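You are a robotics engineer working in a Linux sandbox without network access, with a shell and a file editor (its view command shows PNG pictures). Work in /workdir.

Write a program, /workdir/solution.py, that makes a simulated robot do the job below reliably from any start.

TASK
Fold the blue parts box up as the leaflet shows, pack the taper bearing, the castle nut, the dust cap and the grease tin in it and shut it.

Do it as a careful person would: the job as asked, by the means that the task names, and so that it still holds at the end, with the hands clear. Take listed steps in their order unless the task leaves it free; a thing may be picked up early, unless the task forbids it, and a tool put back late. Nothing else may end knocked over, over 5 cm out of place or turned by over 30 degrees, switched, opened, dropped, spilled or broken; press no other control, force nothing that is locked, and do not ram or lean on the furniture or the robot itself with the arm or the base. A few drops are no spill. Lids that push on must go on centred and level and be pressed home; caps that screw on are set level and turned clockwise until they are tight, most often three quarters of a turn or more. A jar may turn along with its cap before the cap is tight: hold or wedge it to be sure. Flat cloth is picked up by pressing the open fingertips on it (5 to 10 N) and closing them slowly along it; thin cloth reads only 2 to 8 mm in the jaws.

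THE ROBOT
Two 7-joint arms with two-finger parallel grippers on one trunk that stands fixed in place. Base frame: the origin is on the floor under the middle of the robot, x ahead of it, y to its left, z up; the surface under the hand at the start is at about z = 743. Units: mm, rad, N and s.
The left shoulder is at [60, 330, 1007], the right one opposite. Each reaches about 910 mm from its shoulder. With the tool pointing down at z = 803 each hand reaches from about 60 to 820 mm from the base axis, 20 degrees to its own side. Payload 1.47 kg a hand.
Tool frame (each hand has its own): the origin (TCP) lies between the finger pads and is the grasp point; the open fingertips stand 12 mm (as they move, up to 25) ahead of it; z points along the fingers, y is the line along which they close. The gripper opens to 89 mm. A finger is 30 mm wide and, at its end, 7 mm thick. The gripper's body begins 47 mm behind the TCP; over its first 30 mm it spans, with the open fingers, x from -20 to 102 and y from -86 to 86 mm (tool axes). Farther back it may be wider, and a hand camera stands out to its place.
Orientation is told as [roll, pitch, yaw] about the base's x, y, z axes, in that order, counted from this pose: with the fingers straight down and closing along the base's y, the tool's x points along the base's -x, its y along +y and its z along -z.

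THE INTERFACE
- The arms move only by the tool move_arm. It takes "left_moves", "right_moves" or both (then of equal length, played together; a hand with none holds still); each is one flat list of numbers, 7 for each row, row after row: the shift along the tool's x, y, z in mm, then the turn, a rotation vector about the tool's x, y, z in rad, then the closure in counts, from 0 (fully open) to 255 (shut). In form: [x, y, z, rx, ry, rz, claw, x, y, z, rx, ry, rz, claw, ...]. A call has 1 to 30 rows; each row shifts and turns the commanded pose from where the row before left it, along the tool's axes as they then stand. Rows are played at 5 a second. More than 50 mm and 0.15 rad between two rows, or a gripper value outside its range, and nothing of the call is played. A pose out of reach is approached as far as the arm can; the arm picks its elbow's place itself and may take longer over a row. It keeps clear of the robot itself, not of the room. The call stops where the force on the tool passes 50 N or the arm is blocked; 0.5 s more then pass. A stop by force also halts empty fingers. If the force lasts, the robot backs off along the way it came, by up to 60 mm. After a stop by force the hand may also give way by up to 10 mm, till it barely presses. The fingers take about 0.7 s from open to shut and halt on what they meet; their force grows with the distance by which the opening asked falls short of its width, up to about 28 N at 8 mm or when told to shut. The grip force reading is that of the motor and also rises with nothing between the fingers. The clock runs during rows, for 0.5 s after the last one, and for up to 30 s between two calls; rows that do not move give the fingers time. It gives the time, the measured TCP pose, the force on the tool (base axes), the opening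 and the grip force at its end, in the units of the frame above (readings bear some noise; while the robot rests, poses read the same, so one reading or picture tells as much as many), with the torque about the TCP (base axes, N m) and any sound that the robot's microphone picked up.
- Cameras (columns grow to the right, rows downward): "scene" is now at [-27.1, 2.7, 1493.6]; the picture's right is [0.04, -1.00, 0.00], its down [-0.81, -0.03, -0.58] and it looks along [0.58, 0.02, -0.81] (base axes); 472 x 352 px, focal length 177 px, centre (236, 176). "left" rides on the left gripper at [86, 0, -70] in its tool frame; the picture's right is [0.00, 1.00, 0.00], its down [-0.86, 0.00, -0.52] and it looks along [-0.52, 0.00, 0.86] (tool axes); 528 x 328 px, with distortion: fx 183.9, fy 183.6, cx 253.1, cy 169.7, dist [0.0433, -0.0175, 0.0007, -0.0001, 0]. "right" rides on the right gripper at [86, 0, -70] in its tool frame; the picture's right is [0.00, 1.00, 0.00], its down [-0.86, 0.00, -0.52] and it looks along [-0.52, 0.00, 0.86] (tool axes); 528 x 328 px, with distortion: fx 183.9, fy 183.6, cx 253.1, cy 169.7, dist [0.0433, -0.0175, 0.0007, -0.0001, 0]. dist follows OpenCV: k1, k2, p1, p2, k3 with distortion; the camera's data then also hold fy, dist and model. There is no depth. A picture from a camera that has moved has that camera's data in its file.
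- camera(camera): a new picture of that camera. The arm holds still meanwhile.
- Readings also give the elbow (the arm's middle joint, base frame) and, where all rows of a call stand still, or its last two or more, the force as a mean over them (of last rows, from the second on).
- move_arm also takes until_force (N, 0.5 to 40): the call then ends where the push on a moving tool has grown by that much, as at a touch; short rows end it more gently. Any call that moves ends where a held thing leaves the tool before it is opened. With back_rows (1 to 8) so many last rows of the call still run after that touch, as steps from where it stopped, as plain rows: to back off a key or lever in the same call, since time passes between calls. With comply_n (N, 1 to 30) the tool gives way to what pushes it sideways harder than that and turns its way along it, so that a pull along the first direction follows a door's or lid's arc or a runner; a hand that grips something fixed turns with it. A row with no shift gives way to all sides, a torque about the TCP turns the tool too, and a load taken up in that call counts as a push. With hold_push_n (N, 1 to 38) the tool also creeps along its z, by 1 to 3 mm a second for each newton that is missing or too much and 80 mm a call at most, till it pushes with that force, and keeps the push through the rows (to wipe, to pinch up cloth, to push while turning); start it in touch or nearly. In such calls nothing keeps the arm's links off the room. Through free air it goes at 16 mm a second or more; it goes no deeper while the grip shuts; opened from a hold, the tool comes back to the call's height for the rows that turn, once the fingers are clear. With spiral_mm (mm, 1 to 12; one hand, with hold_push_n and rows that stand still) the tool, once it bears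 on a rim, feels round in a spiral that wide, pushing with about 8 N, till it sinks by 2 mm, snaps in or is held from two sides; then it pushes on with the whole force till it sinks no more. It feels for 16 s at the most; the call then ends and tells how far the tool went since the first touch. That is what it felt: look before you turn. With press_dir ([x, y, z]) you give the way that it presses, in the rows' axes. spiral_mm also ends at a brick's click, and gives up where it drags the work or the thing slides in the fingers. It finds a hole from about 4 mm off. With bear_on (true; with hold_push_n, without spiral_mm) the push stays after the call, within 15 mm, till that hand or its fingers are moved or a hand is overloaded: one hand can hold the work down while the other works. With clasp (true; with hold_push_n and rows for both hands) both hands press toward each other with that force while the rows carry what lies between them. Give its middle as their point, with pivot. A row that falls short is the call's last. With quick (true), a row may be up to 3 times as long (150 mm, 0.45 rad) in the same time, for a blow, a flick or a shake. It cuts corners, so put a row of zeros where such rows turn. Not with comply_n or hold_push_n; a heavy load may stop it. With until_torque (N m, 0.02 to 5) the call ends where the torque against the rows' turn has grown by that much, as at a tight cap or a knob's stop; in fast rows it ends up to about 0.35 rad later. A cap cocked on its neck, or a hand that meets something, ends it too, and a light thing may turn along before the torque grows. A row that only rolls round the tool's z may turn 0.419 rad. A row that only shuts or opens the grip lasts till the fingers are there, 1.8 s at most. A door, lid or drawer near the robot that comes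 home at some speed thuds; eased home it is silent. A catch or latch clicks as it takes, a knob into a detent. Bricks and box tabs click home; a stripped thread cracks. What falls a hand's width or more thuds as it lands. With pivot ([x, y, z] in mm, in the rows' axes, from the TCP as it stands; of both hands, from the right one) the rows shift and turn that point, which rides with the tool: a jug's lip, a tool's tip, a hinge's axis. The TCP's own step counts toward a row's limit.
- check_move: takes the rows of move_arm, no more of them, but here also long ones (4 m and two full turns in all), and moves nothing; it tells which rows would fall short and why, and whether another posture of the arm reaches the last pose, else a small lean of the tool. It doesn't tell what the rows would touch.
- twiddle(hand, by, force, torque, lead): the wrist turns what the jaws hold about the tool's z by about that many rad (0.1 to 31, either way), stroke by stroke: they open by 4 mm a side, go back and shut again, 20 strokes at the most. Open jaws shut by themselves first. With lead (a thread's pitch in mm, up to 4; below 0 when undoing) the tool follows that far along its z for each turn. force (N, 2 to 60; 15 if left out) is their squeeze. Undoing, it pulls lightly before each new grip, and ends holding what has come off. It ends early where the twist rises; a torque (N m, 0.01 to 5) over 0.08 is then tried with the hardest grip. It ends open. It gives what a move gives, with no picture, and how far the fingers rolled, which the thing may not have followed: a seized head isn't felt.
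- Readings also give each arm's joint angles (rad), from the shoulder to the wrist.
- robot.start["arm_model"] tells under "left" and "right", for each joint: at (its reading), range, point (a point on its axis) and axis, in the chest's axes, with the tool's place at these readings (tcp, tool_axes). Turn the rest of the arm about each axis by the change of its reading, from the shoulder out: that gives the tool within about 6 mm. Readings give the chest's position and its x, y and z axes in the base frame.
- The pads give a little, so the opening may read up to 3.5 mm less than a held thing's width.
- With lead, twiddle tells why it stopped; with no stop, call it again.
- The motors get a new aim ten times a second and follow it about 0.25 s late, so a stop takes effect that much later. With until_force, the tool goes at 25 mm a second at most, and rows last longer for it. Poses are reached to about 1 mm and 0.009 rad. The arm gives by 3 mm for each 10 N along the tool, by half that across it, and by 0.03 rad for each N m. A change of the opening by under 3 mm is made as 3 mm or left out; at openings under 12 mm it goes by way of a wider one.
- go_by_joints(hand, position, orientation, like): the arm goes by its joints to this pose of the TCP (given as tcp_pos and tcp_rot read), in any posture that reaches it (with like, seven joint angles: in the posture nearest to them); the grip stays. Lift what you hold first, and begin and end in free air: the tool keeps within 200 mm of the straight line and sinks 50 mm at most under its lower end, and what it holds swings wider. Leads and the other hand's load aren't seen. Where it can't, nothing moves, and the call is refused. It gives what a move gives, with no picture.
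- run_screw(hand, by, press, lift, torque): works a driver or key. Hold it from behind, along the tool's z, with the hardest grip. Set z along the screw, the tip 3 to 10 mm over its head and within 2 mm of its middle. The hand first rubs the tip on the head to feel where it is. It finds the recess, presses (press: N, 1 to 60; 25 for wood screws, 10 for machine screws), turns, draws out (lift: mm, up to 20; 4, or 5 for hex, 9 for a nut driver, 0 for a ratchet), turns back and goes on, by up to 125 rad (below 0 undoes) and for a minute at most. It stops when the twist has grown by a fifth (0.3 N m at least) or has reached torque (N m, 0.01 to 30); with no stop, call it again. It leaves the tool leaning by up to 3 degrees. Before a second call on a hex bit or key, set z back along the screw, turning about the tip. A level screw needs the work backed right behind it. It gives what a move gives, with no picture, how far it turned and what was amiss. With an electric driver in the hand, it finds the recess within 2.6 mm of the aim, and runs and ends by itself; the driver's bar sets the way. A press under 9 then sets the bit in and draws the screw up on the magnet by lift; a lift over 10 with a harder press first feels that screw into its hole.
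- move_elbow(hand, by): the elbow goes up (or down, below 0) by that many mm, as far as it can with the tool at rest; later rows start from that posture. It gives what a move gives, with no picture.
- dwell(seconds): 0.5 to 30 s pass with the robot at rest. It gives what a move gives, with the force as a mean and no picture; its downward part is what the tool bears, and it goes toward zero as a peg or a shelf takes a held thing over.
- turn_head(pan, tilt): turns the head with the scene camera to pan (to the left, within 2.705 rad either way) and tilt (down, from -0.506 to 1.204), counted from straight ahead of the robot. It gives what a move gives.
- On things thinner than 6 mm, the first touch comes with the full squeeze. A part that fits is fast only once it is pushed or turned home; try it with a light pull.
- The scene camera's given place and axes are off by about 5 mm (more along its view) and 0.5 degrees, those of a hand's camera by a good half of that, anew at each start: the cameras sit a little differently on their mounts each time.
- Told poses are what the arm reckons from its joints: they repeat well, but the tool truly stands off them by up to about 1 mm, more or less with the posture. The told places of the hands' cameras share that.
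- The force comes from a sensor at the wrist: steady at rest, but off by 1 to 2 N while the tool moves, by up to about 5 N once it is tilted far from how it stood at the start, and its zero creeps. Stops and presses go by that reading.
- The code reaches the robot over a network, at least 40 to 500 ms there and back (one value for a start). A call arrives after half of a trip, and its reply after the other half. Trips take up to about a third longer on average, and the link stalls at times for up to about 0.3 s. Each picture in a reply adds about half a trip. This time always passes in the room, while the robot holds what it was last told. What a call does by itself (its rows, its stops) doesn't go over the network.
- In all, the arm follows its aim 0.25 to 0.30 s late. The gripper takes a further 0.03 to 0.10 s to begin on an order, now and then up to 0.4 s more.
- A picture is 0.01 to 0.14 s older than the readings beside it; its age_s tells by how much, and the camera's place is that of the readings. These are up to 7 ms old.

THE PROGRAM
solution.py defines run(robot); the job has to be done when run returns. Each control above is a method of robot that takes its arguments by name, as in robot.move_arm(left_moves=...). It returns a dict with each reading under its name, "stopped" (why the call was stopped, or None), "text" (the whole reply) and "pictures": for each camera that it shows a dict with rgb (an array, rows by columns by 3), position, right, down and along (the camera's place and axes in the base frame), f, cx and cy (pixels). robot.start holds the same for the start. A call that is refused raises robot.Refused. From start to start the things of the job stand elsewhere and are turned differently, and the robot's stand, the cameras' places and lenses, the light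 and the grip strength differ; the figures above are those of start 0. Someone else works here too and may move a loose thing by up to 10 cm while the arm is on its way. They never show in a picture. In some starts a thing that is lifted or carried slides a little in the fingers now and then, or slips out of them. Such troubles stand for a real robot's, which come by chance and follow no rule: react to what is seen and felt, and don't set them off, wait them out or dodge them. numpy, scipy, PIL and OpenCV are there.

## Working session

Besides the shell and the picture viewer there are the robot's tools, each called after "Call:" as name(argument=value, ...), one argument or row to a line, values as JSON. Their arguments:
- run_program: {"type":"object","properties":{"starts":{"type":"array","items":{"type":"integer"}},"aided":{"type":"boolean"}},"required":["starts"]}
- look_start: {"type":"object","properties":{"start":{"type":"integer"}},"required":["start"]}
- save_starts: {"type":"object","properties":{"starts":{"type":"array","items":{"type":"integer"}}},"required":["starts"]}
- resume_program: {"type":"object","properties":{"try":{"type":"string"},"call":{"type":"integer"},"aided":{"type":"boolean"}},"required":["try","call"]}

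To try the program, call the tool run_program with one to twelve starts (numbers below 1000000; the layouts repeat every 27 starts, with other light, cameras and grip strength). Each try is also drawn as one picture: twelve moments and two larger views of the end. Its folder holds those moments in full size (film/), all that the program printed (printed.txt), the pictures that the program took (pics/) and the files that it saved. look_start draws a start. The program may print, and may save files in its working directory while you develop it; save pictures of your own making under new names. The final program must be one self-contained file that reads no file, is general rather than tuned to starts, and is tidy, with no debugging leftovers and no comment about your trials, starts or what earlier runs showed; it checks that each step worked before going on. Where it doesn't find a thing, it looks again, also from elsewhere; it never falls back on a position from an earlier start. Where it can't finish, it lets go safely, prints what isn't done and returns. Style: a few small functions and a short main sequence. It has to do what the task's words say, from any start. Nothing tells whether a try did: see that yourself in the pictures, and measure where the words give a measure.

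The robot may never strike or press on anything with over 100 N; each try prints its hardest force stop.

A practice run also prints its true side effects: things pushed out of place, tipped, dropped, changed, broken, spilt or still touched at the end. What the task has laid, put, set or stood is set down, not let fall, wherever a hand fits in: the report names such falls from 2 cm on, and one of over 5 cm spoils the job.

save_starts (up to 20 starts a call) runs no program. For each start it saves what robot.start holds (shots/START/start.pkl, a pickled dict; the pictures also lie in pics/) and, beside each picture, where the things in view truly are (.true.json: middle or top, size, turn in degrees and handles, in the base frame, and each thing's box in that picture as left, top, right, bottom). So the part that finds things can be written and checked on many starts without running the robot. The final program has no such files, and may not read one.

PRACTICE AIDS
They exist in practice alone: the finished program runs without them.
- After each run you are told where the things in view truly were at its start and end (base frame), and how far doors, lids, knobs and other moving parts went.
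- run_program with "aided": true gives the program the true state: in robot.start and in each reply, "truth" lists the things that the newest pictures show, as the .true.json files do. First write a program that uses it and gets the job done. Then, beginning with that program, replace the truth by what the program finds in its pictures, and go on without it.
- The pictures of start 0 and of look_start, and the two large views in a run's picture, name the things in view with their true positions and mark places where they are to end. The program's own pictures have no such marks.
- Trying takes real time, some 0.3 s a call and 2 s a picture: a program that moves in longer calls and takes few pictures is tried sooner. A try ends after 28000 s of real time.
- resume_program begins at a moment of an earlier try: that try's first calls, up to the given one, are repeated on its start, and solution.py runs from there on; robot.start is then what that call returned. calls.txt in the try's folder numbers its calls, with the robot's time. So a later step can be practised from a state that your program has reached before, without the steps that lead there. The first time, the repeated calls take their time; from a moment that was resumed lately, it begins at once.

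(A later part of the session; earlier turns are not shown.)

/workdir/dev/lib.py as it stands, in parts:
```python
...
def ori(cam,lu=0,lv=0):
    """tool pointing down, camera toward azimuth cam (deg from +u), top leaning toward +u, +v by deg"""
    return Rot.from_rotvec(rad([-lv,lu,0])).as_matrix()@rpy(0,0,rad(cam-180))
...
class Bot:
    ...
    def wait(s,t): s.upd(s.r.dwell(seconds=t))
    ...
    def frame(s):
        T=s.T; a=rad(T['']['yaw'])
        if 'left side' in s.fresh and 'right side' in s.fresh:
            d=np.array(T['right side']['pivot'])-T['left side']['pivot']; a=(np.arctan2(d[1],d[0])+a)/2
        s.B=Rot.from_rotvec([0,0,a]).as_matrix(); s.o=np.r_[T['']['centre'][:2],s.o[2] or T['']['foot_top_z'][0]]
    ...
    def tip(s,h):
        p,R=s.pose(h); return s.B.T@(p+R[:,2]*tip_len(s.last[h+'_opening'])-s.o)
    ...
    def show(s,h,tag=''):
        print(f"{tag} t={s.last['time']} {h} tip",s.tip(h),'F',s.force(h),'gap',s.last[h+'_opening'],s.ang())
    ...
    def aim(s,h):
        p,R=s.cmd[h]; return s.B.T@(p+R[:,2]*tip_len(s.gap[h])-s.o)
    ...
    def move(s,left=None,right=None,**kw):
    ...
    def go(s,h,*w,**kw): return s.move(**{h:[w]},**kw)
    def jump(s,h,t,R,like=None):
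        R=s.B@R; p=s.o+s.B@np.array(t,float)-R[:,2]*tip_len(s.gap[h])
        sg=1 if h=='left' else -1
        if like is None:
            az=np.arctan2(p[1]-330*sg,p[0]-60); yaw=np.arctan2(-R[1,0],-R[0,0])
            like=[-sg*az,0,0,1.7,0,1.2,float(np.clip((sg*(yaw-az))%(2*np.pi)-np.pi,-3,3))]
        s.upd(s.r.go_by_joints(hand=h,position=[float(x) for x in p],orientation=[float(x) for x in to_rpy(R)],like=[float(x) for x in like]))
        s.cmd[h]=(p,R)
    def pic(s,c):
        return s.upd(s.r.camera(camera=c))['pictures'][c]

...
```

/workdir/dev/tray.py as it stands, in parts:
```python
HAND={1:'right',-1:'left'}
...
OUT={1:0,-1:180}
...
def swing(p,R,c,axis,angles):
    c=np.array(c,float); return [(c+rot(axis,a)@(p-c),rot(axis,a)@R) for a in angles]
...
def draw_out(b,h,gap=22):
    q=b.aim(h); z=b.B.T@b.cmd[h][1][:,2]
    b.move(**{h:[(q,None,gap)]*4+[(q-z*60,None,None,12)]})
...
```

View /workdir/dev/m.png

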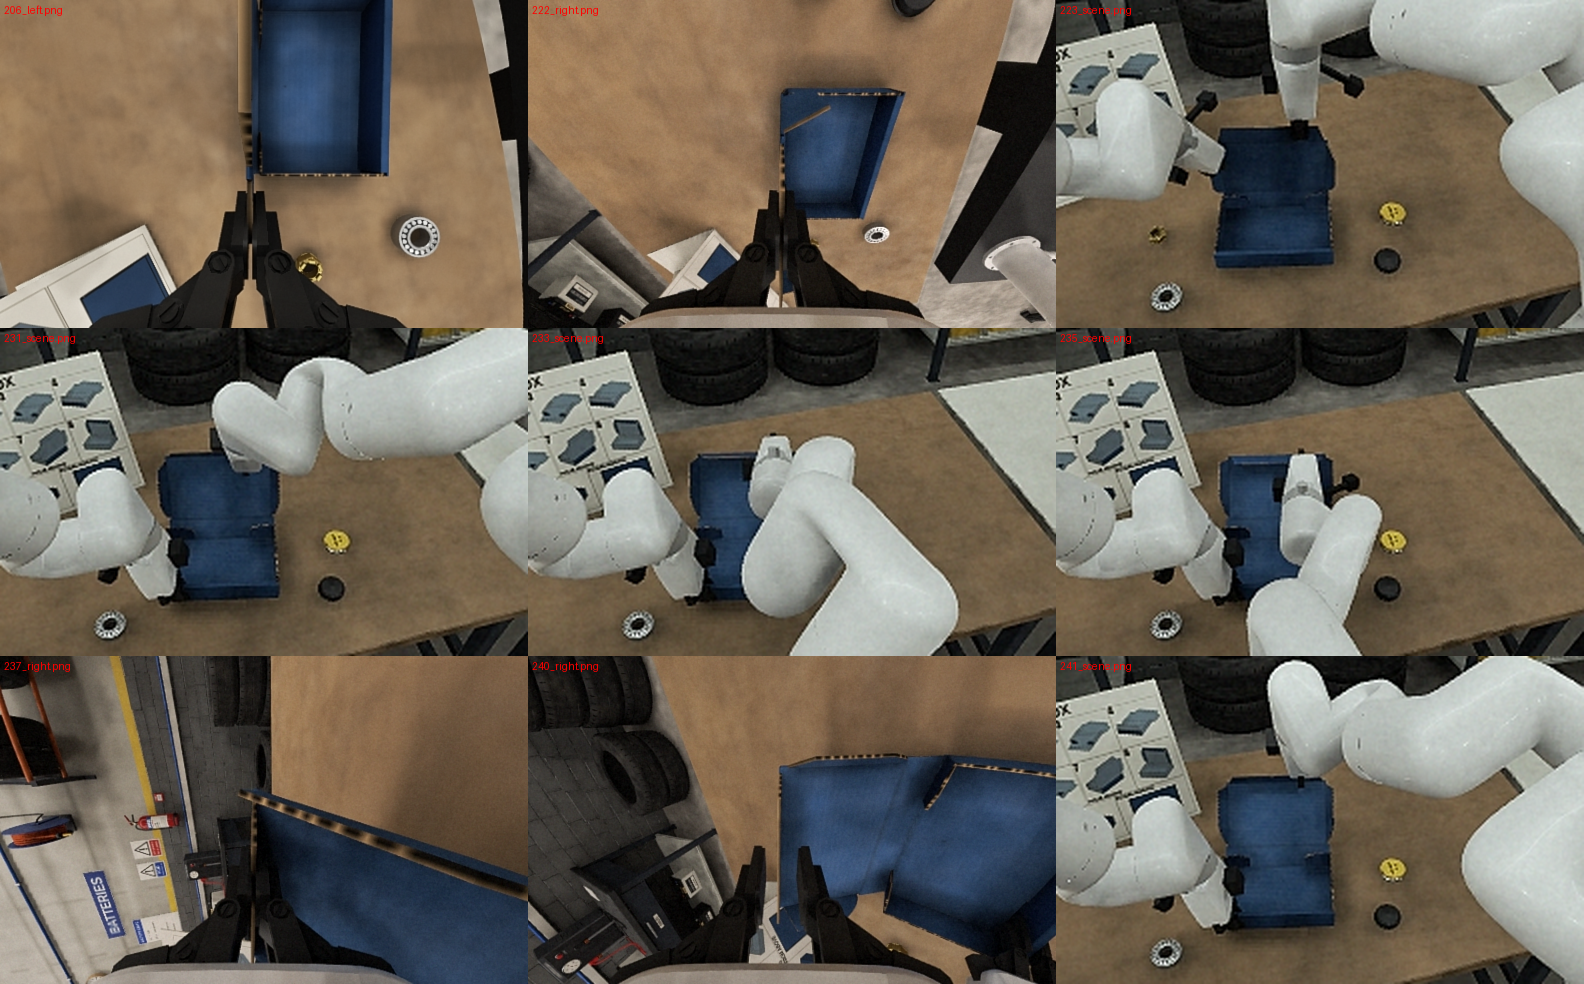

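View /workdir/dev/leaf0.png

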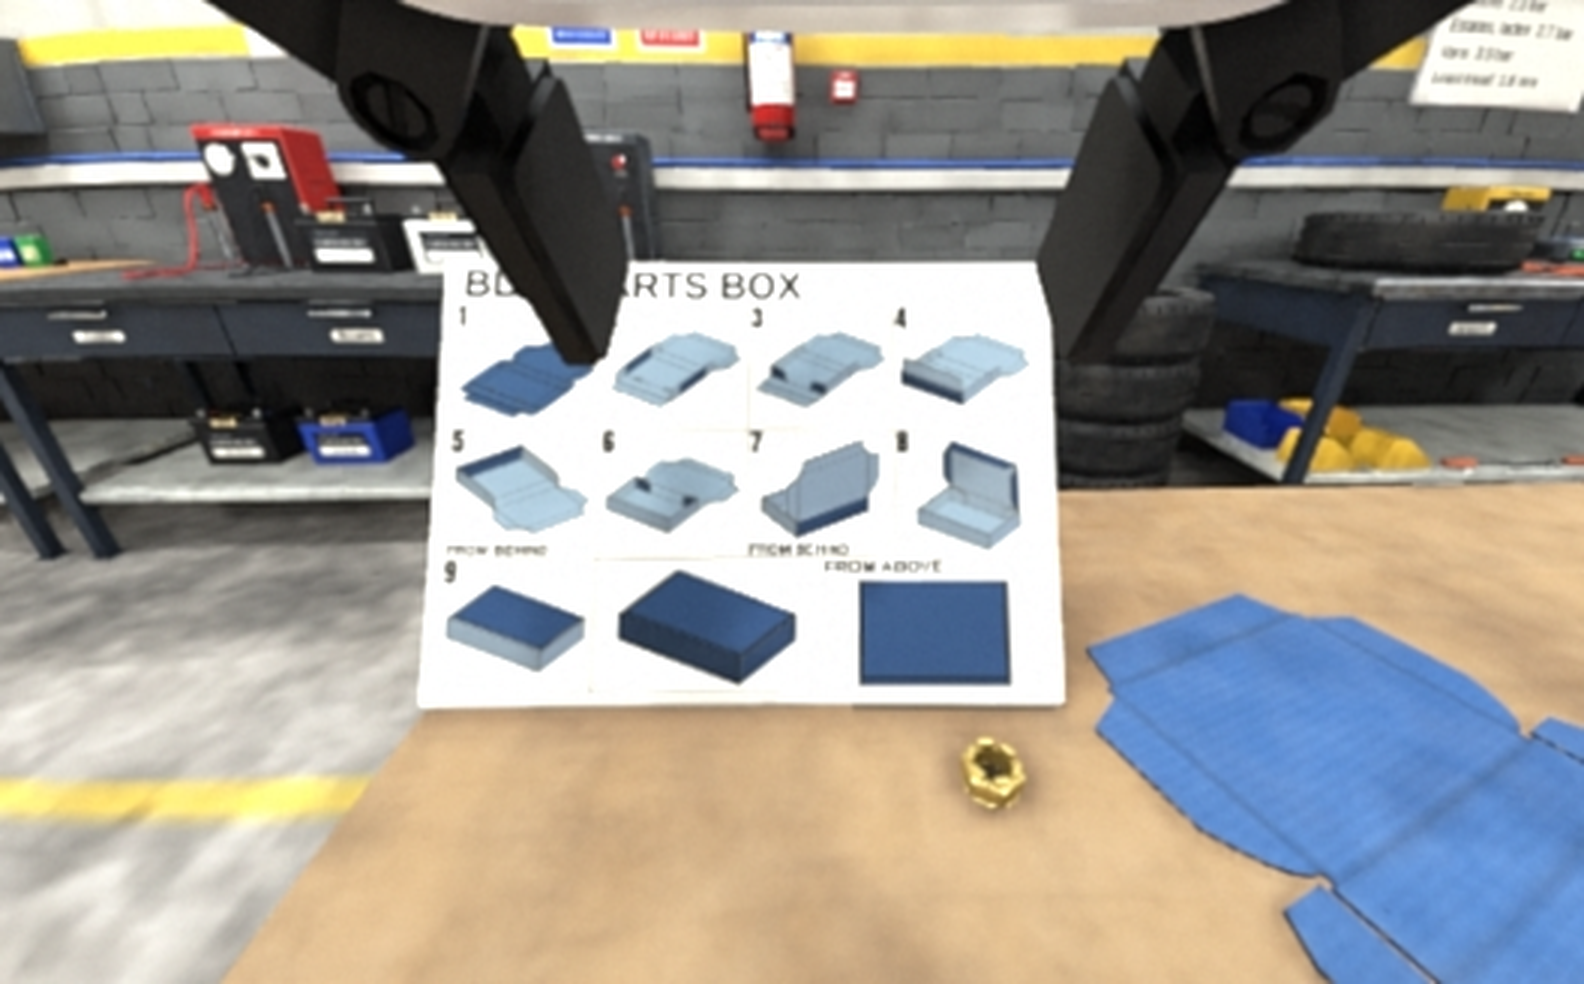

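View /workdir/dev/omean.png

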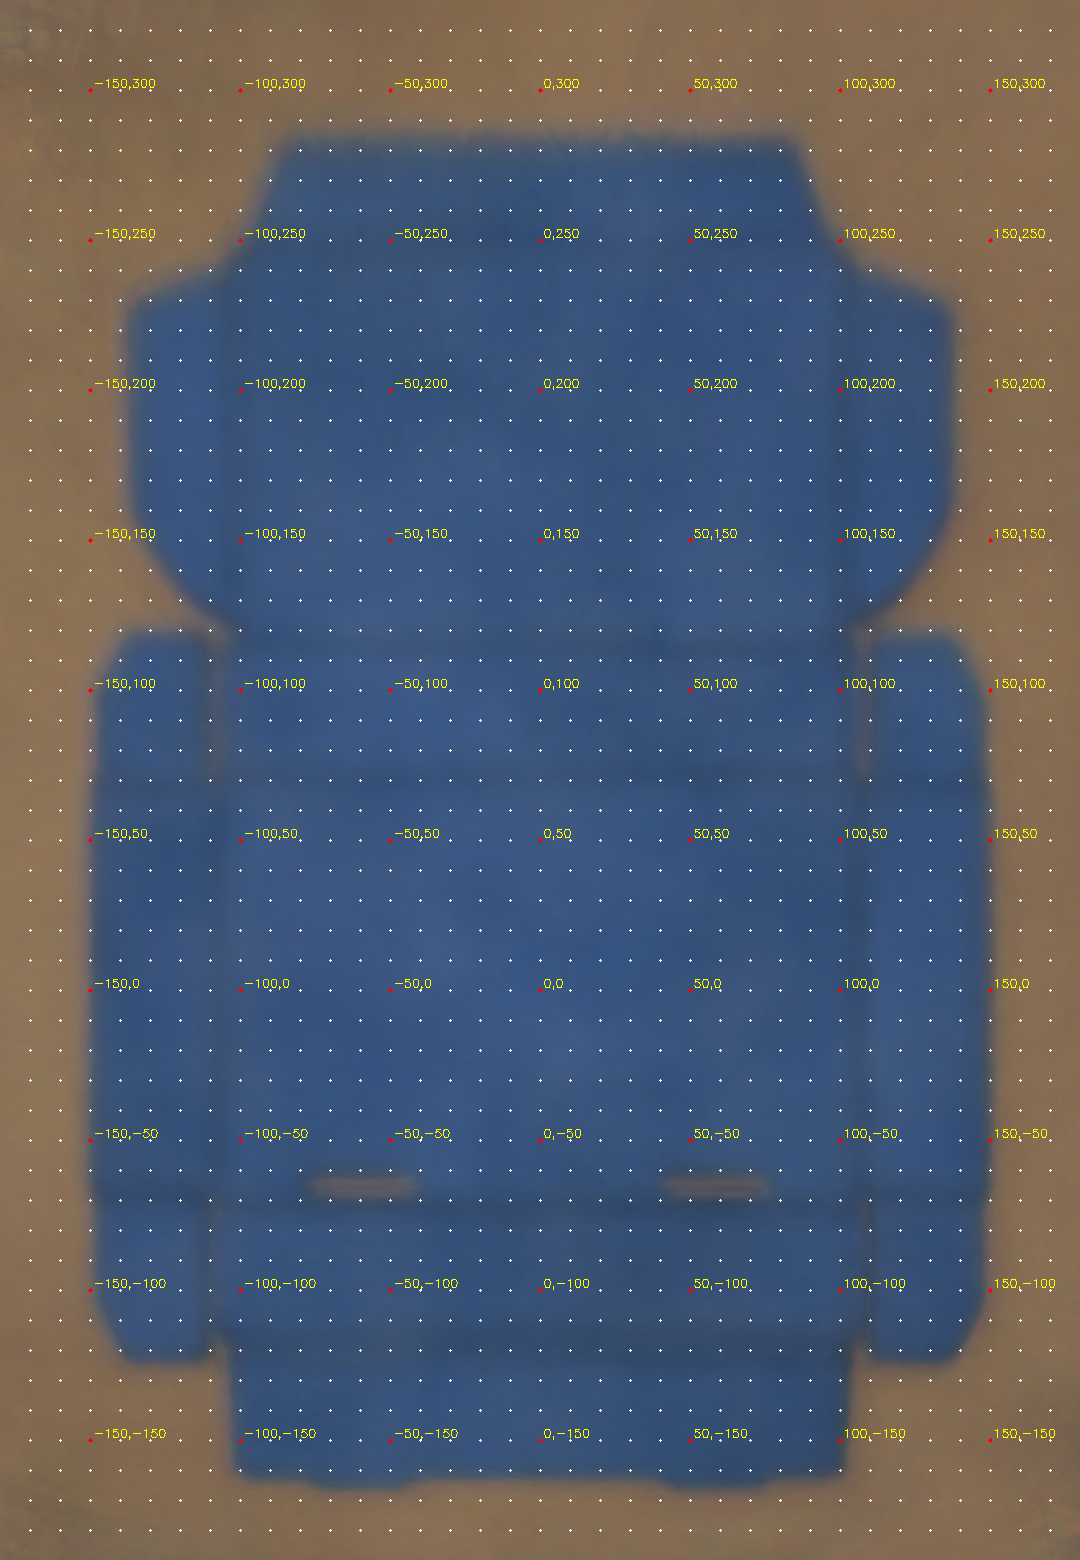

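```bash
cd /workdir; cat dev/L; dev/L | tail -8 | cut -c1-400; cat runs/027_start6/printed.txt | tail -20; ls runs/027_start6; cat shots/6/pics/*scene*.true.json | head -150
```

```text
#!/bin/bash
# show the log of the n-th last run
cd /workdir; d=$(ls -d runs/* | tail -${1:-1} | head -1); echo $d; cat $d/log.txt
top t=358.1 left tip [-92.9  55.5 132.4] F [-2.4  1.4 -0.2] gap 3.3 FW=89.8 IW=91.1 LBE=89.2 LLW=117.1 lid=3.7 RBE=89.3 RFE=89.6 RS=90.4 WT=89.6 box [0. 0. 2.] -96 0
back t=360.3 left tip [-109.6   55.   132.7] F [-1.5  2.6  0.9] gap 3.3 FW=89.9 IW=91.1 LBE=89.3 LLW=68.5 LS=89.3 lid=2.8 RFE=89.6 RS=90.4 WT=89.6 box [0.9 1.1 2. ] -96 0
took t=369.6 right tip [ 55.3  75.  188.9] F [0.2 0.5 0.6] gap 3.3 BW=82.0 LBE=88.9 LFE=89.5 LLW=68.2 LS=89.3 lid=7.0 RBE=89.1 RLW=67.5 WT=88.2 box [ 1.5 -4.9  2. ] -96 0
wall t=381.1 left tip [-70.2 -67.3  11.3] F [-0.6  0.4  1.7] gap 9.6 FW=90.0 IW=91.9 LBE=88.6 LFE=89.6 LLW=67.6 LS=89.3 lid=6.5 LF=2.9 RLW=67.5 WT=88.8 box [-0.1  1.   2. ] -96 0
tuck t=383.4 right tip [ 54.5 146.8 167. ] F [-0.2  0.3  2.2] gap 3.3 BW=58.1 FW=89.5 IW=91.9 LBE=86.9 LFE=89.5 LS=89.3 lid=5.9 LF=63.2 RLW=67.5 WT=88.8 box [2.  0.2 1. ] -96 0
tuck t=386.0 right tip [ 54.4 183.7 133.3] F [0.7 0.2 1. ] gap 3.3 FW=89.5 IW=91.9 LBE=85.3 LFE=89.5 LS=89.3 lid=3.2 LF=104.3 RBE=86.5 RLW=67.5 WT=88.8 box [1.  0.1 1. ] -96 0
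tuck t=388.6 right tip [ 54.4 204.2 104.7] F [ 0.2 -0.5  0.4] gap 3.3 BW=33.8 FW=89.4 IW=91.9 LBE=83.8 LFE=89.5 LS=89.3 lid=1.5 LF=131.2 RLW=67.5 WT=88.8 box [1.  0.1 1. ] -96 0
free t=399.5 right tip [ 54.7 167.  181.5] F [0.9 0.1 0.4] gap 21.9 BW=40.8 FW=89.5 IW=91.9 LBE=84.9 LFE=89.5 LS=89.3 LF=76.8 RLW=67.4 WT=88.8 box [1.  0.1 1. ] -96 0
calls.txt
dat.pkl
film
film.png
log.txt
pics
printed.txt
solution.py
{"time_s": 0.0, "things": [{"name": "blue parts box", "centre": [552.0, 0.0, 750.0], "size": [213.0, 143.0, 3.0], "yaw": -93.0, "tilt": 0, "foot_top_z": [749.0, 752.0], "box": [185, 188, 242, 221]}, {"name": "taper bearing", "centre": [421.0, 198.0, 757.0], "size": [52.0, 52.0, 16.0], "yaw": -180.0, "tilt": 0, "foot_top_z": [749.0, 765.0], "box": [152, 232, 168, 247]}, {"name": "blue parts box inside", "top": [554.0, 0.0, 752.0], "size": [186.0, 106.0], "yaw": -93.0}, {"name": "castle nut", "centre": [563.0, 228.0, 758.0], "size": [33.0, 35.0, 18.0], "yaw": -102.0, "tilt": 0, "foot_top_z": [749.0, 766.0], "box": [150, 203, 159, 212]}, {"name": "dust cap", "centre": [440.0, -204.0, 758.0], "size": [51.0, 51.0, 18.0], "yaw": 78.0, "tilt": 0, "foot_top_z": [749.0, 767.0], "box": [263, 214, 277, 227]}, {"name": "grease tin", "centre": [543.0, -240.0, 758.0], "size": [50.0, 50.0, 18.0], "yaw": 5.0, "tilt": 0, "foot_top_z": [749.0, 767.0], "box": [266, 191, 279, 203]}, {"name": "blue parts box left front ear", "centre": [463.0, 133.0, 750.0], "handles": [[442.0, 125.0, 750.0]], "moves": "turns", "axis": [0.05, 1.0, 0.0], "pivot": [490.0, 132.0, 750.0], "now": -0.0, "shut_open": [90.0, 0.0], "box": [173, 221, 184, 235]}, {"name": "blue parts box left side", "centre": [558.0, 128.0, 750.0], "moves": "turns", "axis": [1.0, -0.05, 0.0], "pivot": [557.0, 107.0, 750.0], "now":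 0.0, "shut_open": [90.0, 0.0], "box": [174, 192, 187, 221]}, {"name": "blue parts box wall top", "centre": [434.0, 6.0, 750.0], "moves": "turns", "axis": [0.05, 1.0, 0.0], "pivot": [437.0, 6.0, 750.0], "now": -0.0, "shut_open": [90.0, 0.0], "box": [185, 227, 242, 233]}, {"name": "blue parts box inner wall", "centre": [409.0, 8.0, 750.0], "handles": [[396.0, 8.0, 750.0]], "moves": "turns", "axis": [0.05, 1.0, 0.0], "pivot": [431.0, 7.0, 750.0], "now": 0.0, "shut_open": [90.0, 0.0], "box": [185, 228, 243, 244]}, {"name": "blue parts box front wall", "centre": [459.0, 5.0, 750.0], "moves": "turns", "axis": [0.05, 1.0, 0.0], "pivot": [480.0, 4.0, 750.0], "now": -0.0, "shut_open": [90.0, 0.0], "box": [184, 217, 243, 232]}, {"name": "blue parts box left back ear", "centre": [651.0, 124.0, 750.0], "handles": [[668.0, 114.0, 750.0]], "moves": "turns", "axis": [-0.05, -1.0, 0.0], "pivot": [626.0, 126.0, 750.0], "now": 0.0, "shut_open": [90.0, 0.0], "box": [177, 183, 187, 193]}, {"name": "blue parts box right front ear", "centre": [450.0, -123.0, 750.0], "handles": [[429.0, -117.0, 750.0]], "moves": "turns", "axis": [0.05, 1.0, 0.0], "pivot": [477.0, -125.0, 750.0], "now": -0.0, "shut_open": [90.0, 0.0], "box": [242, 215, 253, 229]}, {"name": "blue parts box right side", "centre": [545.0, -128.0, 750.0], "moves": "turns", "axis": [-1.0, 0.05, 0.0], "pivot": [546.0, -106.0, 750.0], "now": 0.0, "shut_open": [90.0, 0.0], "box": [238, 188, 252, 216]}, {"name": "blue parts box back wall", "centre": [645.0, -4.0, 750.0], "moves": "turns", "axis": [-0.05, -1.0, 0.0], "pivot": [623.0, -3.0, 750.0], "now": -0.0, "shut_open": [90.0, 0.0], "box": [187, 180, 238, 192]}, {"name": "blue parts box left lid wing", "centre": [742.0, 109.0, 750.0], "handles": [[752.0, 119.0, 750.0]], "moves": "turns",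 "axis": [1.0, -0.05, 0.0], "pivot": [738.0, 93.0, 750.0], "now": 0.0, "shut_open": [90.0, 0.0], "box": [182, 164, 190, 183]}]}
```

```bash
cd /workdir; sed -n 165,182p runs/027_start6/calls.txt
cat > dev/e10.py <<'EOF'
def crimp(b,s,v,r=128,gap=32):
    h=HAND[s]; R=ori(OUT[-s],45*s,0); vc=v+1.5+3-gap/2
    P=lambda u,v:np.array([u*s,v,r])
    b.move(**{h:[(P(175,vc)+W*30,R,gap),(P(150,vc),)]}); b.show(h,'c0')
    for u in (125,110,100,90,82):
        b.go(h,P(u,vc),None,None,4); b.show(h,f'c{u}')
    b.pic(h)
    for g in (24,16,8,0):
        b.go(h,P(82,v+1.5-max(g,6)/2),None,g); b.show(h,f'g{g}')
    b.wait(5); b.show(h,'held'); b.pic(h)
    b.move(**{h:[(P(82,v+1.5-g/2),None,g) for g in (10,20,30,44,44)]}); b.show(h,'open'); b.pic(h);b.show(h,'open')
def run(robot):
    b=Bot(robot); b.frame(); b.gap['left']=b.gap['right']=0
    v=b.tip('right')[1]
    draw_out(b,'left'); crimp(b,-1,v)
    b.wait(10); b.pic('left'); b.show('left','later')
EOF
cat dev/lib.py dev/tray.py dev/e10.py > solution.py
```

```text
165 340.7 s move_arm
166 343.8 s go_by_joints
167 346.2 s move_arm
168 347.4 s move_arm
169 348.2 s move_arm
170 352.6 s move_arm
171 358.1 s dwell
172 360.3 s move_arm
173 363.7 s move_arm
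174 365.9 s move_arm
175 368.3 s move_arm
176 369.6 s move_arm
177 369.6 s camera
178 369.7 s camera
179 372.4 s move_arm
180 373.7 s move_arm
181 376.6 s go_by_joints
182 379.1 s move_arm
```

Call:
resume_program(
  try="027_start6",
  call=176,
  aided=true,
)

```text
start 6: the program ran to its end; ended at 405 s after 18 calls; force stops 0; side effects: kit box flap is still touched; picture: runs/028_start6/film.png
truly, at the start (base frame, mm): blue parts box middle [552.0, 0.0, 750.0], turned -93.0 degrees; taper bearing middle [421.0, 198.0, 757.0], turned -180.0 degrees; blue parts box inside top [554.0, 0.0, 752.0], turned -93.0 degrees; castle nut middle [563.0, 228.0, 758.0], turned -102.0 degrees; dust cap middle [440.0, -204.0, 758.0], turned 78.0 degrees; grease tin middle [543.0, -240.0, 758.0], turned 5.0 degrees; blue parts box left front ear middle [463.0, 133.0, 750.0], turned to -0.0 degrees (shut 90.0, open 0.0); blue parts box left side middle [558.0, 128.0, 750.0], turned to 0.0 degrees (shut 90.0, open 0.0); blue parts box wall top middle [434.0, 6.0, 750.0], turned to -0.0 degrees (shut 90.0, open 0.0); blue parts box inner wall middle [409.0, 8.0, 750.0], turned to 0.0 degrees (shut 90.0, open 0.0); blue parts box front wall middle [459.0, 5.0, 750.0], turned to -0.0 degrees (shut 90.0, open 0.0); blue parts box left back ear middle [651.0, 124.0, 750.0], turned to 0.0 degrees (shut 90.0, open 0.0); blue parts box right front ear middle [450.0, -123.0, 750.0], turned to -0.0 degrees (shut 90.0, open 0.0); blue parts box right side middle [545.0, -128.0, 750.0], turned to 0.0 degrees (shut 90.0, open 0.0); blue parts box back wall middle [645.0, -4.0, 750.0], turned to -0.0 degrees (shut 90.0, open 0.0); blue parts box left lid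 wing middle [742.0, 109.0, 750.0], turned to 0.0 degrees (shut 90.0, open 0.0)
truly, at the end (base frame, mm): blue parts box middle [526.0, -3.0, 751.0], turned -96.0 degrees; taper bearing middle [421.0, 198.0, 757.0], turned -180.0 degrees; blue parts box inside top [528.0, -3.0, 752.0], turned -96.0 degrees; castle nut middle [563.0, 228.0, 758.0], turned -102.0 degrees; dust cap middle [440.0, -204.0, 758.0], turned 78.0 degrees; grease tin middle [543.0, -240.0, 758.0], turned 5.0 degrees; blue parts box left lid wing middle [603.0, 88.0, 864.0], turned to 102.1 degrees (shut 90.0, open 0.0); blue parts box lid flap middle [612.0, -12.0, 944.0], turned to 1.8 degrees (shut 90.0, open 0.0); blue parts box lid middle [608.0, -11.0, 860.0], turned to 6.8 degrees (shut 90.0, open 0.0); blue parts box right lid wing middle [583.0, -117.0, 864.0], turned to 67.5 degrees (shut 90.0, open 0.0); blue parts box left back ear middle [603.0, 72.0, 773.0], turned to 88.7 degrees (shut 90.0, open 0.0); blue parts box left side middle [537.0, 103.0, 772.0], turned to 89.3 degrees (shut 90.0, open 0.0); blue parts box back wall middle [601.0, -11.0, 773.0], turned to 79.8 degrees (shut 90.0, open 0.0); blue parts box left front ear middle [466.0, 83.0, 772.0], turned to 89.5 degrees (shut 90.0, open 0.0); blue parts box right back ear middle [586.0, -91.0, 772.0], turned to 88.9 degrees (shut 90.0, open 0.0); blue parts box wall top middle [458.0, 4.0, 793.0], turned to 88.2 degrees (shut 90.0, open 0.0)
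truly, parts that move: blue parts box left front ear turns from 90 (shut) to 0 (open) degrees: -0 at the start, -0 to 90 on the way, 89.5 at the end; blue parts box left side turns from 90 (shut) to 0 (open) degrees: 0 at the start, 0 to 90.5 on the way, 89.3 at the end; blue parts box wall top turns from 90 (shut) to 0 (open) degrees: -0 at the start, -0 to 91.1 on the way, 88.2 at the end; blue parts box inner wall turns from 90 (shut) to 0 (open) degrees: 0 at the start, 0 to 91.1 on the way, 90.8 at the end; blue parts box front wall turns from 90 (shut) to 0 (open) degrees: -0 at the start, -0 to 90.6 on the way, 89.9 at the end; blue parts box left back ear turns from 90 (shut) to 0 (open) degrees: 0 at the start, 0 to 90 on the way, 88.7 at the end; blue parts box right front ear turns from 90 (shut) to 0 (open) degrees: -0 at the start, -0 to -0 on the way, -0 at the end; blue parts box right side turns from 90 (shut) to 0 (open) degrees: 0 at the start, 0 to 90.5 on the way, 90.4 at the end
```

```bash
cd /workdir; dev/LL; dev/M 4 1.4
```

```text
runs/028_start6
c0 t=374.8 left tip [-151.9   69.2  128.2] F [1.6 2.9 0.4] gap 30.9 BW=78.6 LBE=88.6 LLW=67.6 lid=6.5 LF=3.0 RBE=88.9 RLW=67.5 box [  1.1 -10.9   2. ] -96 1
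c125 t=376.9 left tip [-125.5   68.8  127.3] F [0.7 3.1 0.5] gap 30.9 BW=78.5 LBE=88.6 LLW=68.1 lid=6.5 LF=3.1 RBE=88.8 RLW=67.5 box [  1.1 -10.9   2. ] -96 0
c110 t=378.3 left tip [-111.    68.8  127.7] F [-1.6  2.   0.6] gap 31.2 BW=78.1 LBE=88.6 LLW=95.9 lid=6.5 LF=3.6 RBE=88.8 RLW=67.5 box [  1.3 -11.9   2. ] -96 1
c100 t=379.5 left tip [-102.6   69.5  127.5] F [-2.5  2.6  0.2] gap 30.9 BW=78.0 LBE=88.6 LLW=113.4 lid=6.4 LF=3.7 RBE=88.8 RLW=67.5 box [  2.4 -12.8   2. ] -96 1
c90 t=380.7 left tip [-91.5  68.6 127.2] F [-2.4  1.7  0.3] gap 31.2 BW=77.7 LBE=88.6 LLW=131.0 lid=6.3 LF=4.3 RBE=88.8 RLW=67.5 box [  4.4 -13.6   2. ] -96 0
c82 t=381.7 left tip [-81.1  67.6 127.4] F [0.4 0.7 0.7] gap 31.2 BW=77.6 LBE=88.5 LLW=136.9 lid=6.7 LF=4.0 RBE=88.8 RLW=67.5 box [  0.3 -12.    2. ] -96 1
g24 t=383.1 left tip [-82.5  69.5 127. ] F [ 2.5  1.5 -0.3] gap 24.3 BW=80.3 LBE=88.8 LLW=140.9 lid=8.2 RBE=89.0 RLW=67.5 box [-1.9 -1.2  2. ] -96 0
g16 t=384.4 left tip [-82.2  74.2 127.4] F [2.8 1.2 0.3] gap 15.3 BW=80.5 LBE=88.8 LLW=158.4 lid=7.9 RBE=89.0 RLW=67.5 box [-1.9 -1.2  2. ] -96 0
g8 t=385.8 left tip [-81.8  77.8 127.2] F [2.5 0.9 0.5] gap 7.2 BW=80.4 LBE=88.8 LLW=172.0 lid=7.7 LF=0.5 RBE=89.0 RLW=67.5 box [-0.8 -2.1  2. ] -96 0
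g0 t=386.6 left tip [-81.7  78.3 127.1] F [2.2 0.3 0.1] gap 7.2 BW=80.5 LBE=88.8 LLW=172.0 lid=7.8 LF=0.5 RBE=89.0 RLW=67.5 box [-0.9 -1.1  2. ] -96 0
held t=392.1 left tip [-81.7  78.3 127.1] F [1.6 0.3 0.2] gap 7.2 BW=80.5 LBE=88.8 LLW=172.0 lid=7.8 LF=0.5 RBE=89.0 RLW=67.5 box [-0.9 -1.1  2. ] -96 0
open t=393.8 left tip [-82.5  59.5 127.1] F [1.4 2.5 0.3] gap 44.1 BW=79.9 LBE=88.7 LLW=102.2 lid=6.8 LF=1.7 RBE=88.9 RLW=67.5 box [ 0.6 -6.   2. ] -96 0
open t=393.8 left tip [-82.5  59.5 127.1] F [1.4 2.5 0.3] gap 44.1 BW=79.8 LBE=88.7 LLW=102.2 lid=6.8 LF=1.7 RBE=88.9 RLW=67.5 box [ 0.6 -6.   2. ] -96 0
later t=404.4 left tip [-82.6  59.7 127.3] F [1.5 2.9 0.1] gap 44.1 BW=79.8 LBE=88.7 LLW=102.1 lid=6.8 LF=1.8 RBE=88.9 RLW=67.5 box [ 0.7 -7.   2. ] -96 0
```

View /workdir/dev/m.png

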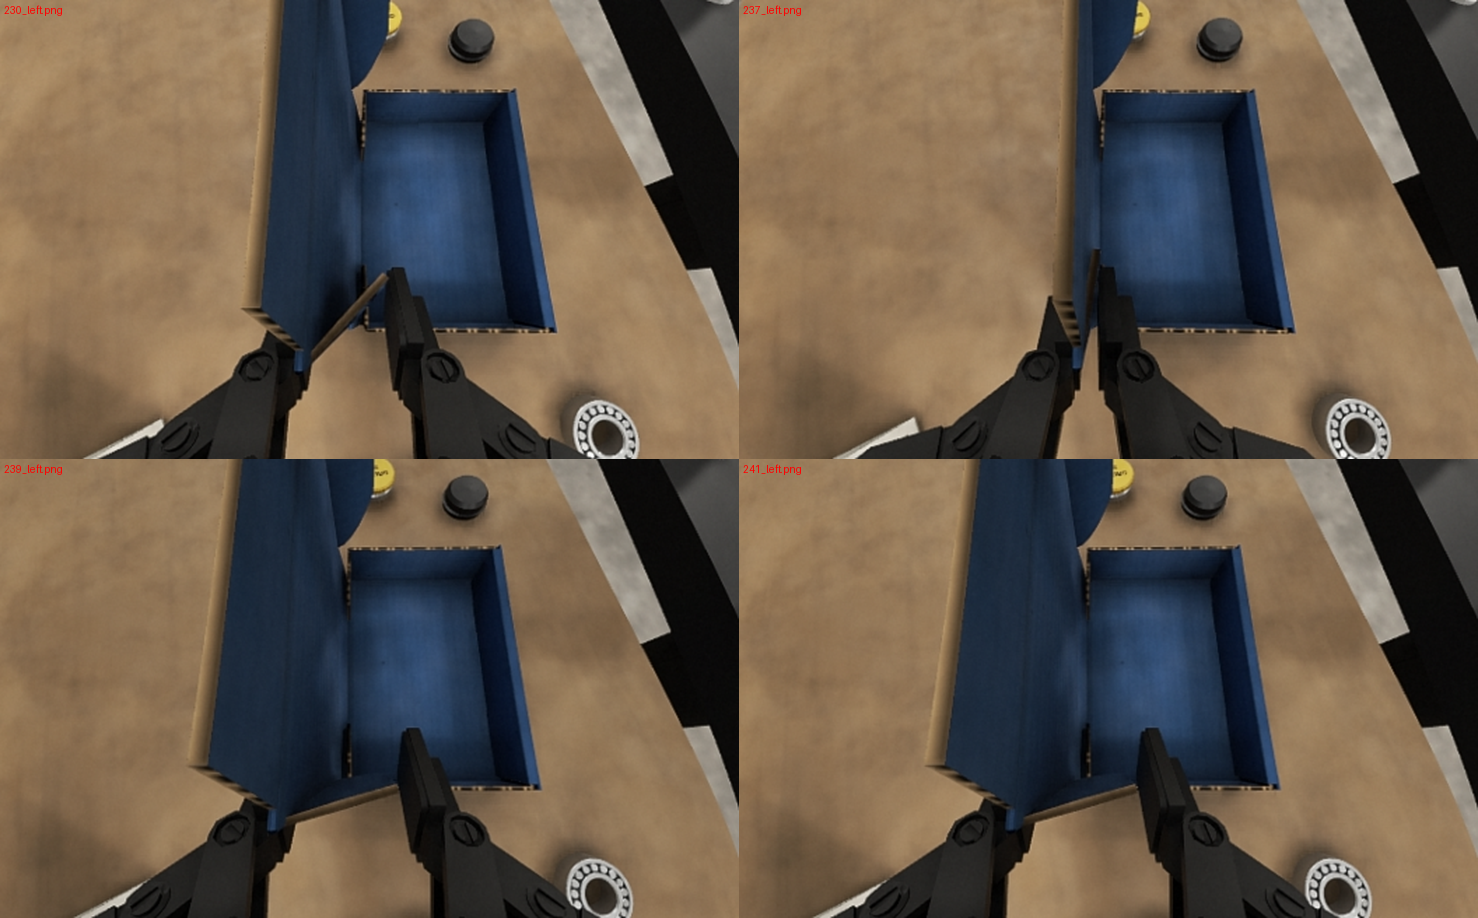

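```bash
cd /workdir; tail -2 runs/028_start6/calls.txt
cat > dev/e11.py <<'EOF'
def crimp(b,s,v,r=122,gap=32,lean=55):
    h=HAND[s]; R=ori(OUT[-s],lean*s,0); vc=v+1.5+3-gap/2
    P=lambda u,v:np.array([u*s,v,r])
    b.move(**{h:[(P(175,vc)+W*30,R,gap),(P(135,vc),),(P(82,vc),None,None,4)]}); b.show(h,'c0')
    b.move(**{h:[(P(82,v+1.5-max(g,6)/2),None,g) for g in (28,24,20,16,12,8,0,0)]})
    b.wait(3); b.show(h,'held'); b.pic(h)
def run(robot):
    b=Bot(robot); b.frame(); b.gap['right']=0
    v=b.tip('right')[1]; p=b.aim('left')
    b.move(left=[([p[0],v-1-max(g,6)/2,p[2]],None,g) for g in (38,32,26,20,14,8,0,0)]); b.show('left','holds')
    h='right'; p=b.aim(h); R=ori(0); c=np.array([0,v,177.3])
    b.move(right=swing(p,R,c,U,np.linspace(0,75,12))); b.wait(3); b.show(h,'rot')
    b.move(right=swing(p,R,c,U,np.linspace(75,42,6))); b.show(h,'back'); draw_out(b,h); b.show(h,'out')
    b.go(h,[30,v-7,235],R,24); b.pic(h)
    for dv,w,g in ((-7,205,24),(-8,195,26),(-9,185,28),(-10,175,30),(-10,165,30),(-10,152,30)):
        b.go(h,[30,v+dv,w],R,g,4); b.show(h,f'down {w}')
    b.pic(h)
    b.move(**{h:[([30,v+1.5-max(g,6)/2,152],None,g) for g in (28,24,20,16,12,8,0,0)]}); b.wait(3); b.show(h,'held')
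    b.move(**{h:[([30,v+3-g/2,152],None,g) for g in (10,20,30,44,50)]+[([30,v-22,230],),([150,v-22,230],)]}); b.show(h,'free')
    b.jump(h,[190,v-12,190],ori(180,55,0)); crimp(b,1,v); b.pic('scene'); b.show(h)
EOF
cat dev/lib.py dev/tray.py dev/e11.py > solution.py
```

```text
193 404.4 s dwell
194 404.5 s camera
```

Call:
resume_program(
  try="028_start6",
  call=194,
  aided=true,
)

```text
start 6: the program ran to its end; ended at 455 s after 23 calls; force stops 0; side effects: kit box lid is still touched; kit box right dust is still touched; kit box left dust is still touched; picture: runs/029_start6/film.png
truly, at the start (base frame, mm): blue parts box middle [552.0, 0.0, 750.0], turned -93.0 degrees; taper bearing middle [421.0, 198.0, 757.0], turned -180.0 degrees; blue parts box inside top [554.0, 0.0, 752.0], turned -93.0 degrees; castle nut middle [563.0, 228.0, 758.0], turned -102.0 degrees; dust cap middle [440.0, -204.0, 758.0], turned 78.0 degrees; grease tin middle [543.0, -240.0, 758.0], turned 5.0 degrees; blue parts box left front ear middle [463.0, 133.0, 750.0], turned to -0.0 degrees (shut 90.0, open 0.0); blue parts box left side middle [558.0, 128.0, 750.0], turned to 0.0 degrees (shut 90.0, open 0.0); blue parts box wall top middle [434.0, 6.0, 750.0], turned to -0.0 degrees (shut 90.0, open 0.0); blue parts box inner wall middle [409.0, 8.0, 750.0], turned to 0.0 degrees (shut 90.0, open 0.0); blue parts box front wall middle [459.0, 5.0, 750.0], turned to -0.0 degrees (shut 90.0, open 0.0); blue parts box left back ear middle [651.0, 124.0, 750.0], turned to 0.0 degrees (shut 90.0, open 0.0); blue parts box right front ear middle [450.0, -123.0, 750.0], turned to -0.0 degrees (shut 90.0, open 0.0); blue parts box right side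 middle [545.0, -128.0, 750.0], turned to 0.0 degrees (shut 90.0, open 0.0); blue parts box back wall middle [645.0, -4.0, 750.0], turned to -0.0 degrees (shut 90.0, open 0.0); blue parts box left lid wing middle [742.0, 109.0, 750.0], turned to 0.0 degrees (shut 90.0, open 0.0)
truly, at the end (base frame, mm): blue parts box middle [542.0, 6.0, 751.0], turned -100.0 degrees; taper bearing middle [421.0, 198.0, 757.0], turned -180.0 degrees; blue parts box inside top [543.0, 6.0, 753.0], turned -100.0 degrees; castle nut middle [563.0, 228.0, 758.0], turned -102.0 degrees; dust cap middle [440.0, -204.0, 758.0], turned 78.0 degrees; grease tin middle [543.0, -240.0, 758.0], turned 5.0 degrees; blue parts box left lid wing middle [621.0, 90.0, 864.0], turned to 111.5 degrees (shut 90.0, open 0.0); blue parts box right lid wing middle [601.0, -92.0, 863.0], turned to 167.1 degrees (shut 90.0, open 0.0); blue parts box lid flap middle [603.0, -5.0, 924.0], turned to 100.4 degrees (shut 90.0, open 0.0); blue parts box lid middle [619.0, -8.0, 861.0], turned to 7.8 degrees (shut 90.0, open 0.0); blue parts box right back ear middle [595.0, -86.0, 773.0], turned to 89.0 degrees (shut 90.0, open 0.0); blue parts box left back ear middle [623.0, 76.0, 774.0], turned to 88.8 degrees (shut 90.0, open 0.0); blue parts box right side middle [523.0, -98.0, 772.0], turned to 90.4 degrees (shut 90.0, open 0.0); blue parts box left side middle [560.0, 112.0, 773.0], turned to 89.3 degrees (shut 90.0, open 0.0); blue parts box back wall middle [615.0, -6.0, 773.0], turned to 81.0 degrees (shut 90.0, open 0.0); blue parts box left front ear middle [488.0, 96.0, 773.0], turned to 89.5 degrees (shut 90.0, open 0.0)
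truly, parts that move: blue parts box left front ear turns from 90 (shut) to 0 (open) degrees: -0 at the start, -0 to 89.5 on the way, 89.5 at the end; blue parts box left side turns from 90 (shut) to 0 (open) degrees: 0 at the start, 0 to 89.3 on the way, 89.3 at the end; blue parts box wall top turns from 90 (shut) to 0 (open) degrees: -0 at the start, -0 to 88.2 on the way, 88.2 at the end; blue parts box inner wall turns from 90 (shut) to 0 (open) degrees: 0 at the start, 0 to 90.8 on the way, 90.8 at the end; blue parts box front wall turns from 90 (shut) to 0 (open) degrees: -0 at the start, -0 to -0 on the way, -0 at the end; blue parts box left back ear turns from 90 (shut) to 0 (open) degrees: 0 at the start, 0 to 88.9 on the way, 88.8 at the end; blue parts box right front ear turns from 90 (shut) to 0 (open) degrees: -0 at the start, -0 to -0 on the way, -0 at the end; blue parts box right side turns from 90 (shut) to 0 (open) degrees: 0 at the start, 0 to 90.4 on the way, 90.4 at the end
```

```bash
cd /workdir; dev/LL; dev/M 4 1.4
```

```text
runs/029_start6
holds t=406.9 left tip [-81.   81.2 126.8] F [ 2.7 -2.8  1. ] gap 35.1 BW=80.9 LBE=88.8 LLW=106.5 lid=8.0 LF=0.4 RBE=89.0 RLW=67.5 box [-3.3 12.7  2. ] -99 0
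rot t=414.7 right tip [ 52.6  76.5 180.4] F [-0.5  3.4  2.3] gap 3.3 BW=82.1 LBE=88.9 LLW=108.1 lid=7.7 LF=75.0 RBE=89.1 RLW=67.5 box [-4.6 14.6  1. ] -100 0
back t=416.6 right tip [ 52.5  80.3 186.7] F [-0.6  4.1  2.5] gap 3.6 BW=81.9 LBE=88.9 LLW=108.3 lid=7.7 LF=43.1 RBE=89.0 RLW=67.5 box [-4.6 14.6  1. ] -100 0
out t=419.8 right tip [ 53.5  38.2 229.2] F [1.4 0.2 0.3] gap 21.9 BW=81.6 LBE=88.9 LLW=109.4 lid=7.3 LF=41.2 RLW=67.5 box [-7.5 14.3  2. ] -101 1
down 205 t=424.4 right tip [ 30.   79.9 205.8] F [0.8 0.4 1.7] gap 24.9 BW=81.8 LBE=88.9 LLW=109.7 lid=7.3 LF=41.7 RLW=67.5 box [-8.4 13.2  2. ] -101 1
down 195 t=425.6 right tip [ 30.3  79.1 196.1] F [ 0.9 -0.1  3.2] gap 24.9 BW=82.2 LBE=88.9 LLW=109.6 lid=7.4 LF=60.4 RLW=67.5 box [-8.4 13.2  2. ] -101 0
down 185 t=426.8 right tip [ 29.4  77.7 187. ] F [ 1.2 -0.9  5.1] gap 28.5 BW=82.1 LBE=88.9 LLW=110.0 lid=7.4 LF=75.6 RBE=89.1 RLW=67.5 box [-9.4 13.1  2. ] -101 0
down 175 t=428.0 right tip [ 29.2  76.3 177.5] F [ 0.7 -0.2  5.1] gap 27.9 BW=81.6 LBE=88.9 LLW=109.9 lid=8.0 LF=93.8 RBE=89.0 RLW=67.5 box [-9.4 13.1  2. ] -101 0
down 165 t=429.2 right tip [ 29.6  77.4 168. ] F [0.7 0.3 5.8] gap 28.5 BW=81.2 LBE=88.8 LLW=109.8 lid=8.5 LF=113.9 RBE=89.0 RLW=67.5 box [-9.4 13.1  2. ] -101 0
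down 152 t=430.6 right tip [ 29.4  77.3 154.1] F [ 0.8 -0.1  4.2] gap 28.5 BW=81.0 LBE=88.8 LLW=109.9 lid=8.6 LF=135.4 RBE=89.0 RLW=67.5 box [-9.4 13.1  2. ] -101 0
held t=436.4 right tip [ 30.2  86.6 152.8] F [-0.5  3.7  3.8] gap 8.1 BW=80.9 LBE=88.8 LLW=109.7 lid=8.7 LF=172.0 RBE=89.0 RLW=67.5 box [-8.3 12.2  2. ] -101 0
free t=440.2 right tip [149.   65.1 230.2] F [ 0.8 -0.1  0.4] gap 50.1 BW=81.1 LBE=88.8 LLW=111.4 lid=7.8 LF=100.5 RLW=67.5 box [-10.2  11.    2. ] -102 1
c0 t=449.4 right tip [ 83.   76.2 121.9] F [ 5.5 -0.9  0.9] gap 32.4 BW=81.3 LBE=88.8 LLW=114.3 lid=7.5 LF=100.4 RBE=89.0 RLW=133.1 box [-16.2  10.4   2. ] -103 1
held t=455.2 right tip [ 81.5  86.3 121.8] F [ 4.8 -0.7  1.1] gap 8.1 BW=81.0 LBE=88.8 LLW=111.5 lid=7.8 LF=100.4 RBE=89.0 RLW=167.1 box [-10.6  15.    2. ] -100 1
 t=455.2 right tip [ 81.5  86.3 121.8] F [ 4.8 -0.7  1.1] gap 8.1 BW=81.0 LBE=88.8 LLW=111.5 lid=7.8 LF=100.4 RBE=89.0 RLW=167.1 box [-10.6  15.    2. ] -100 1
```

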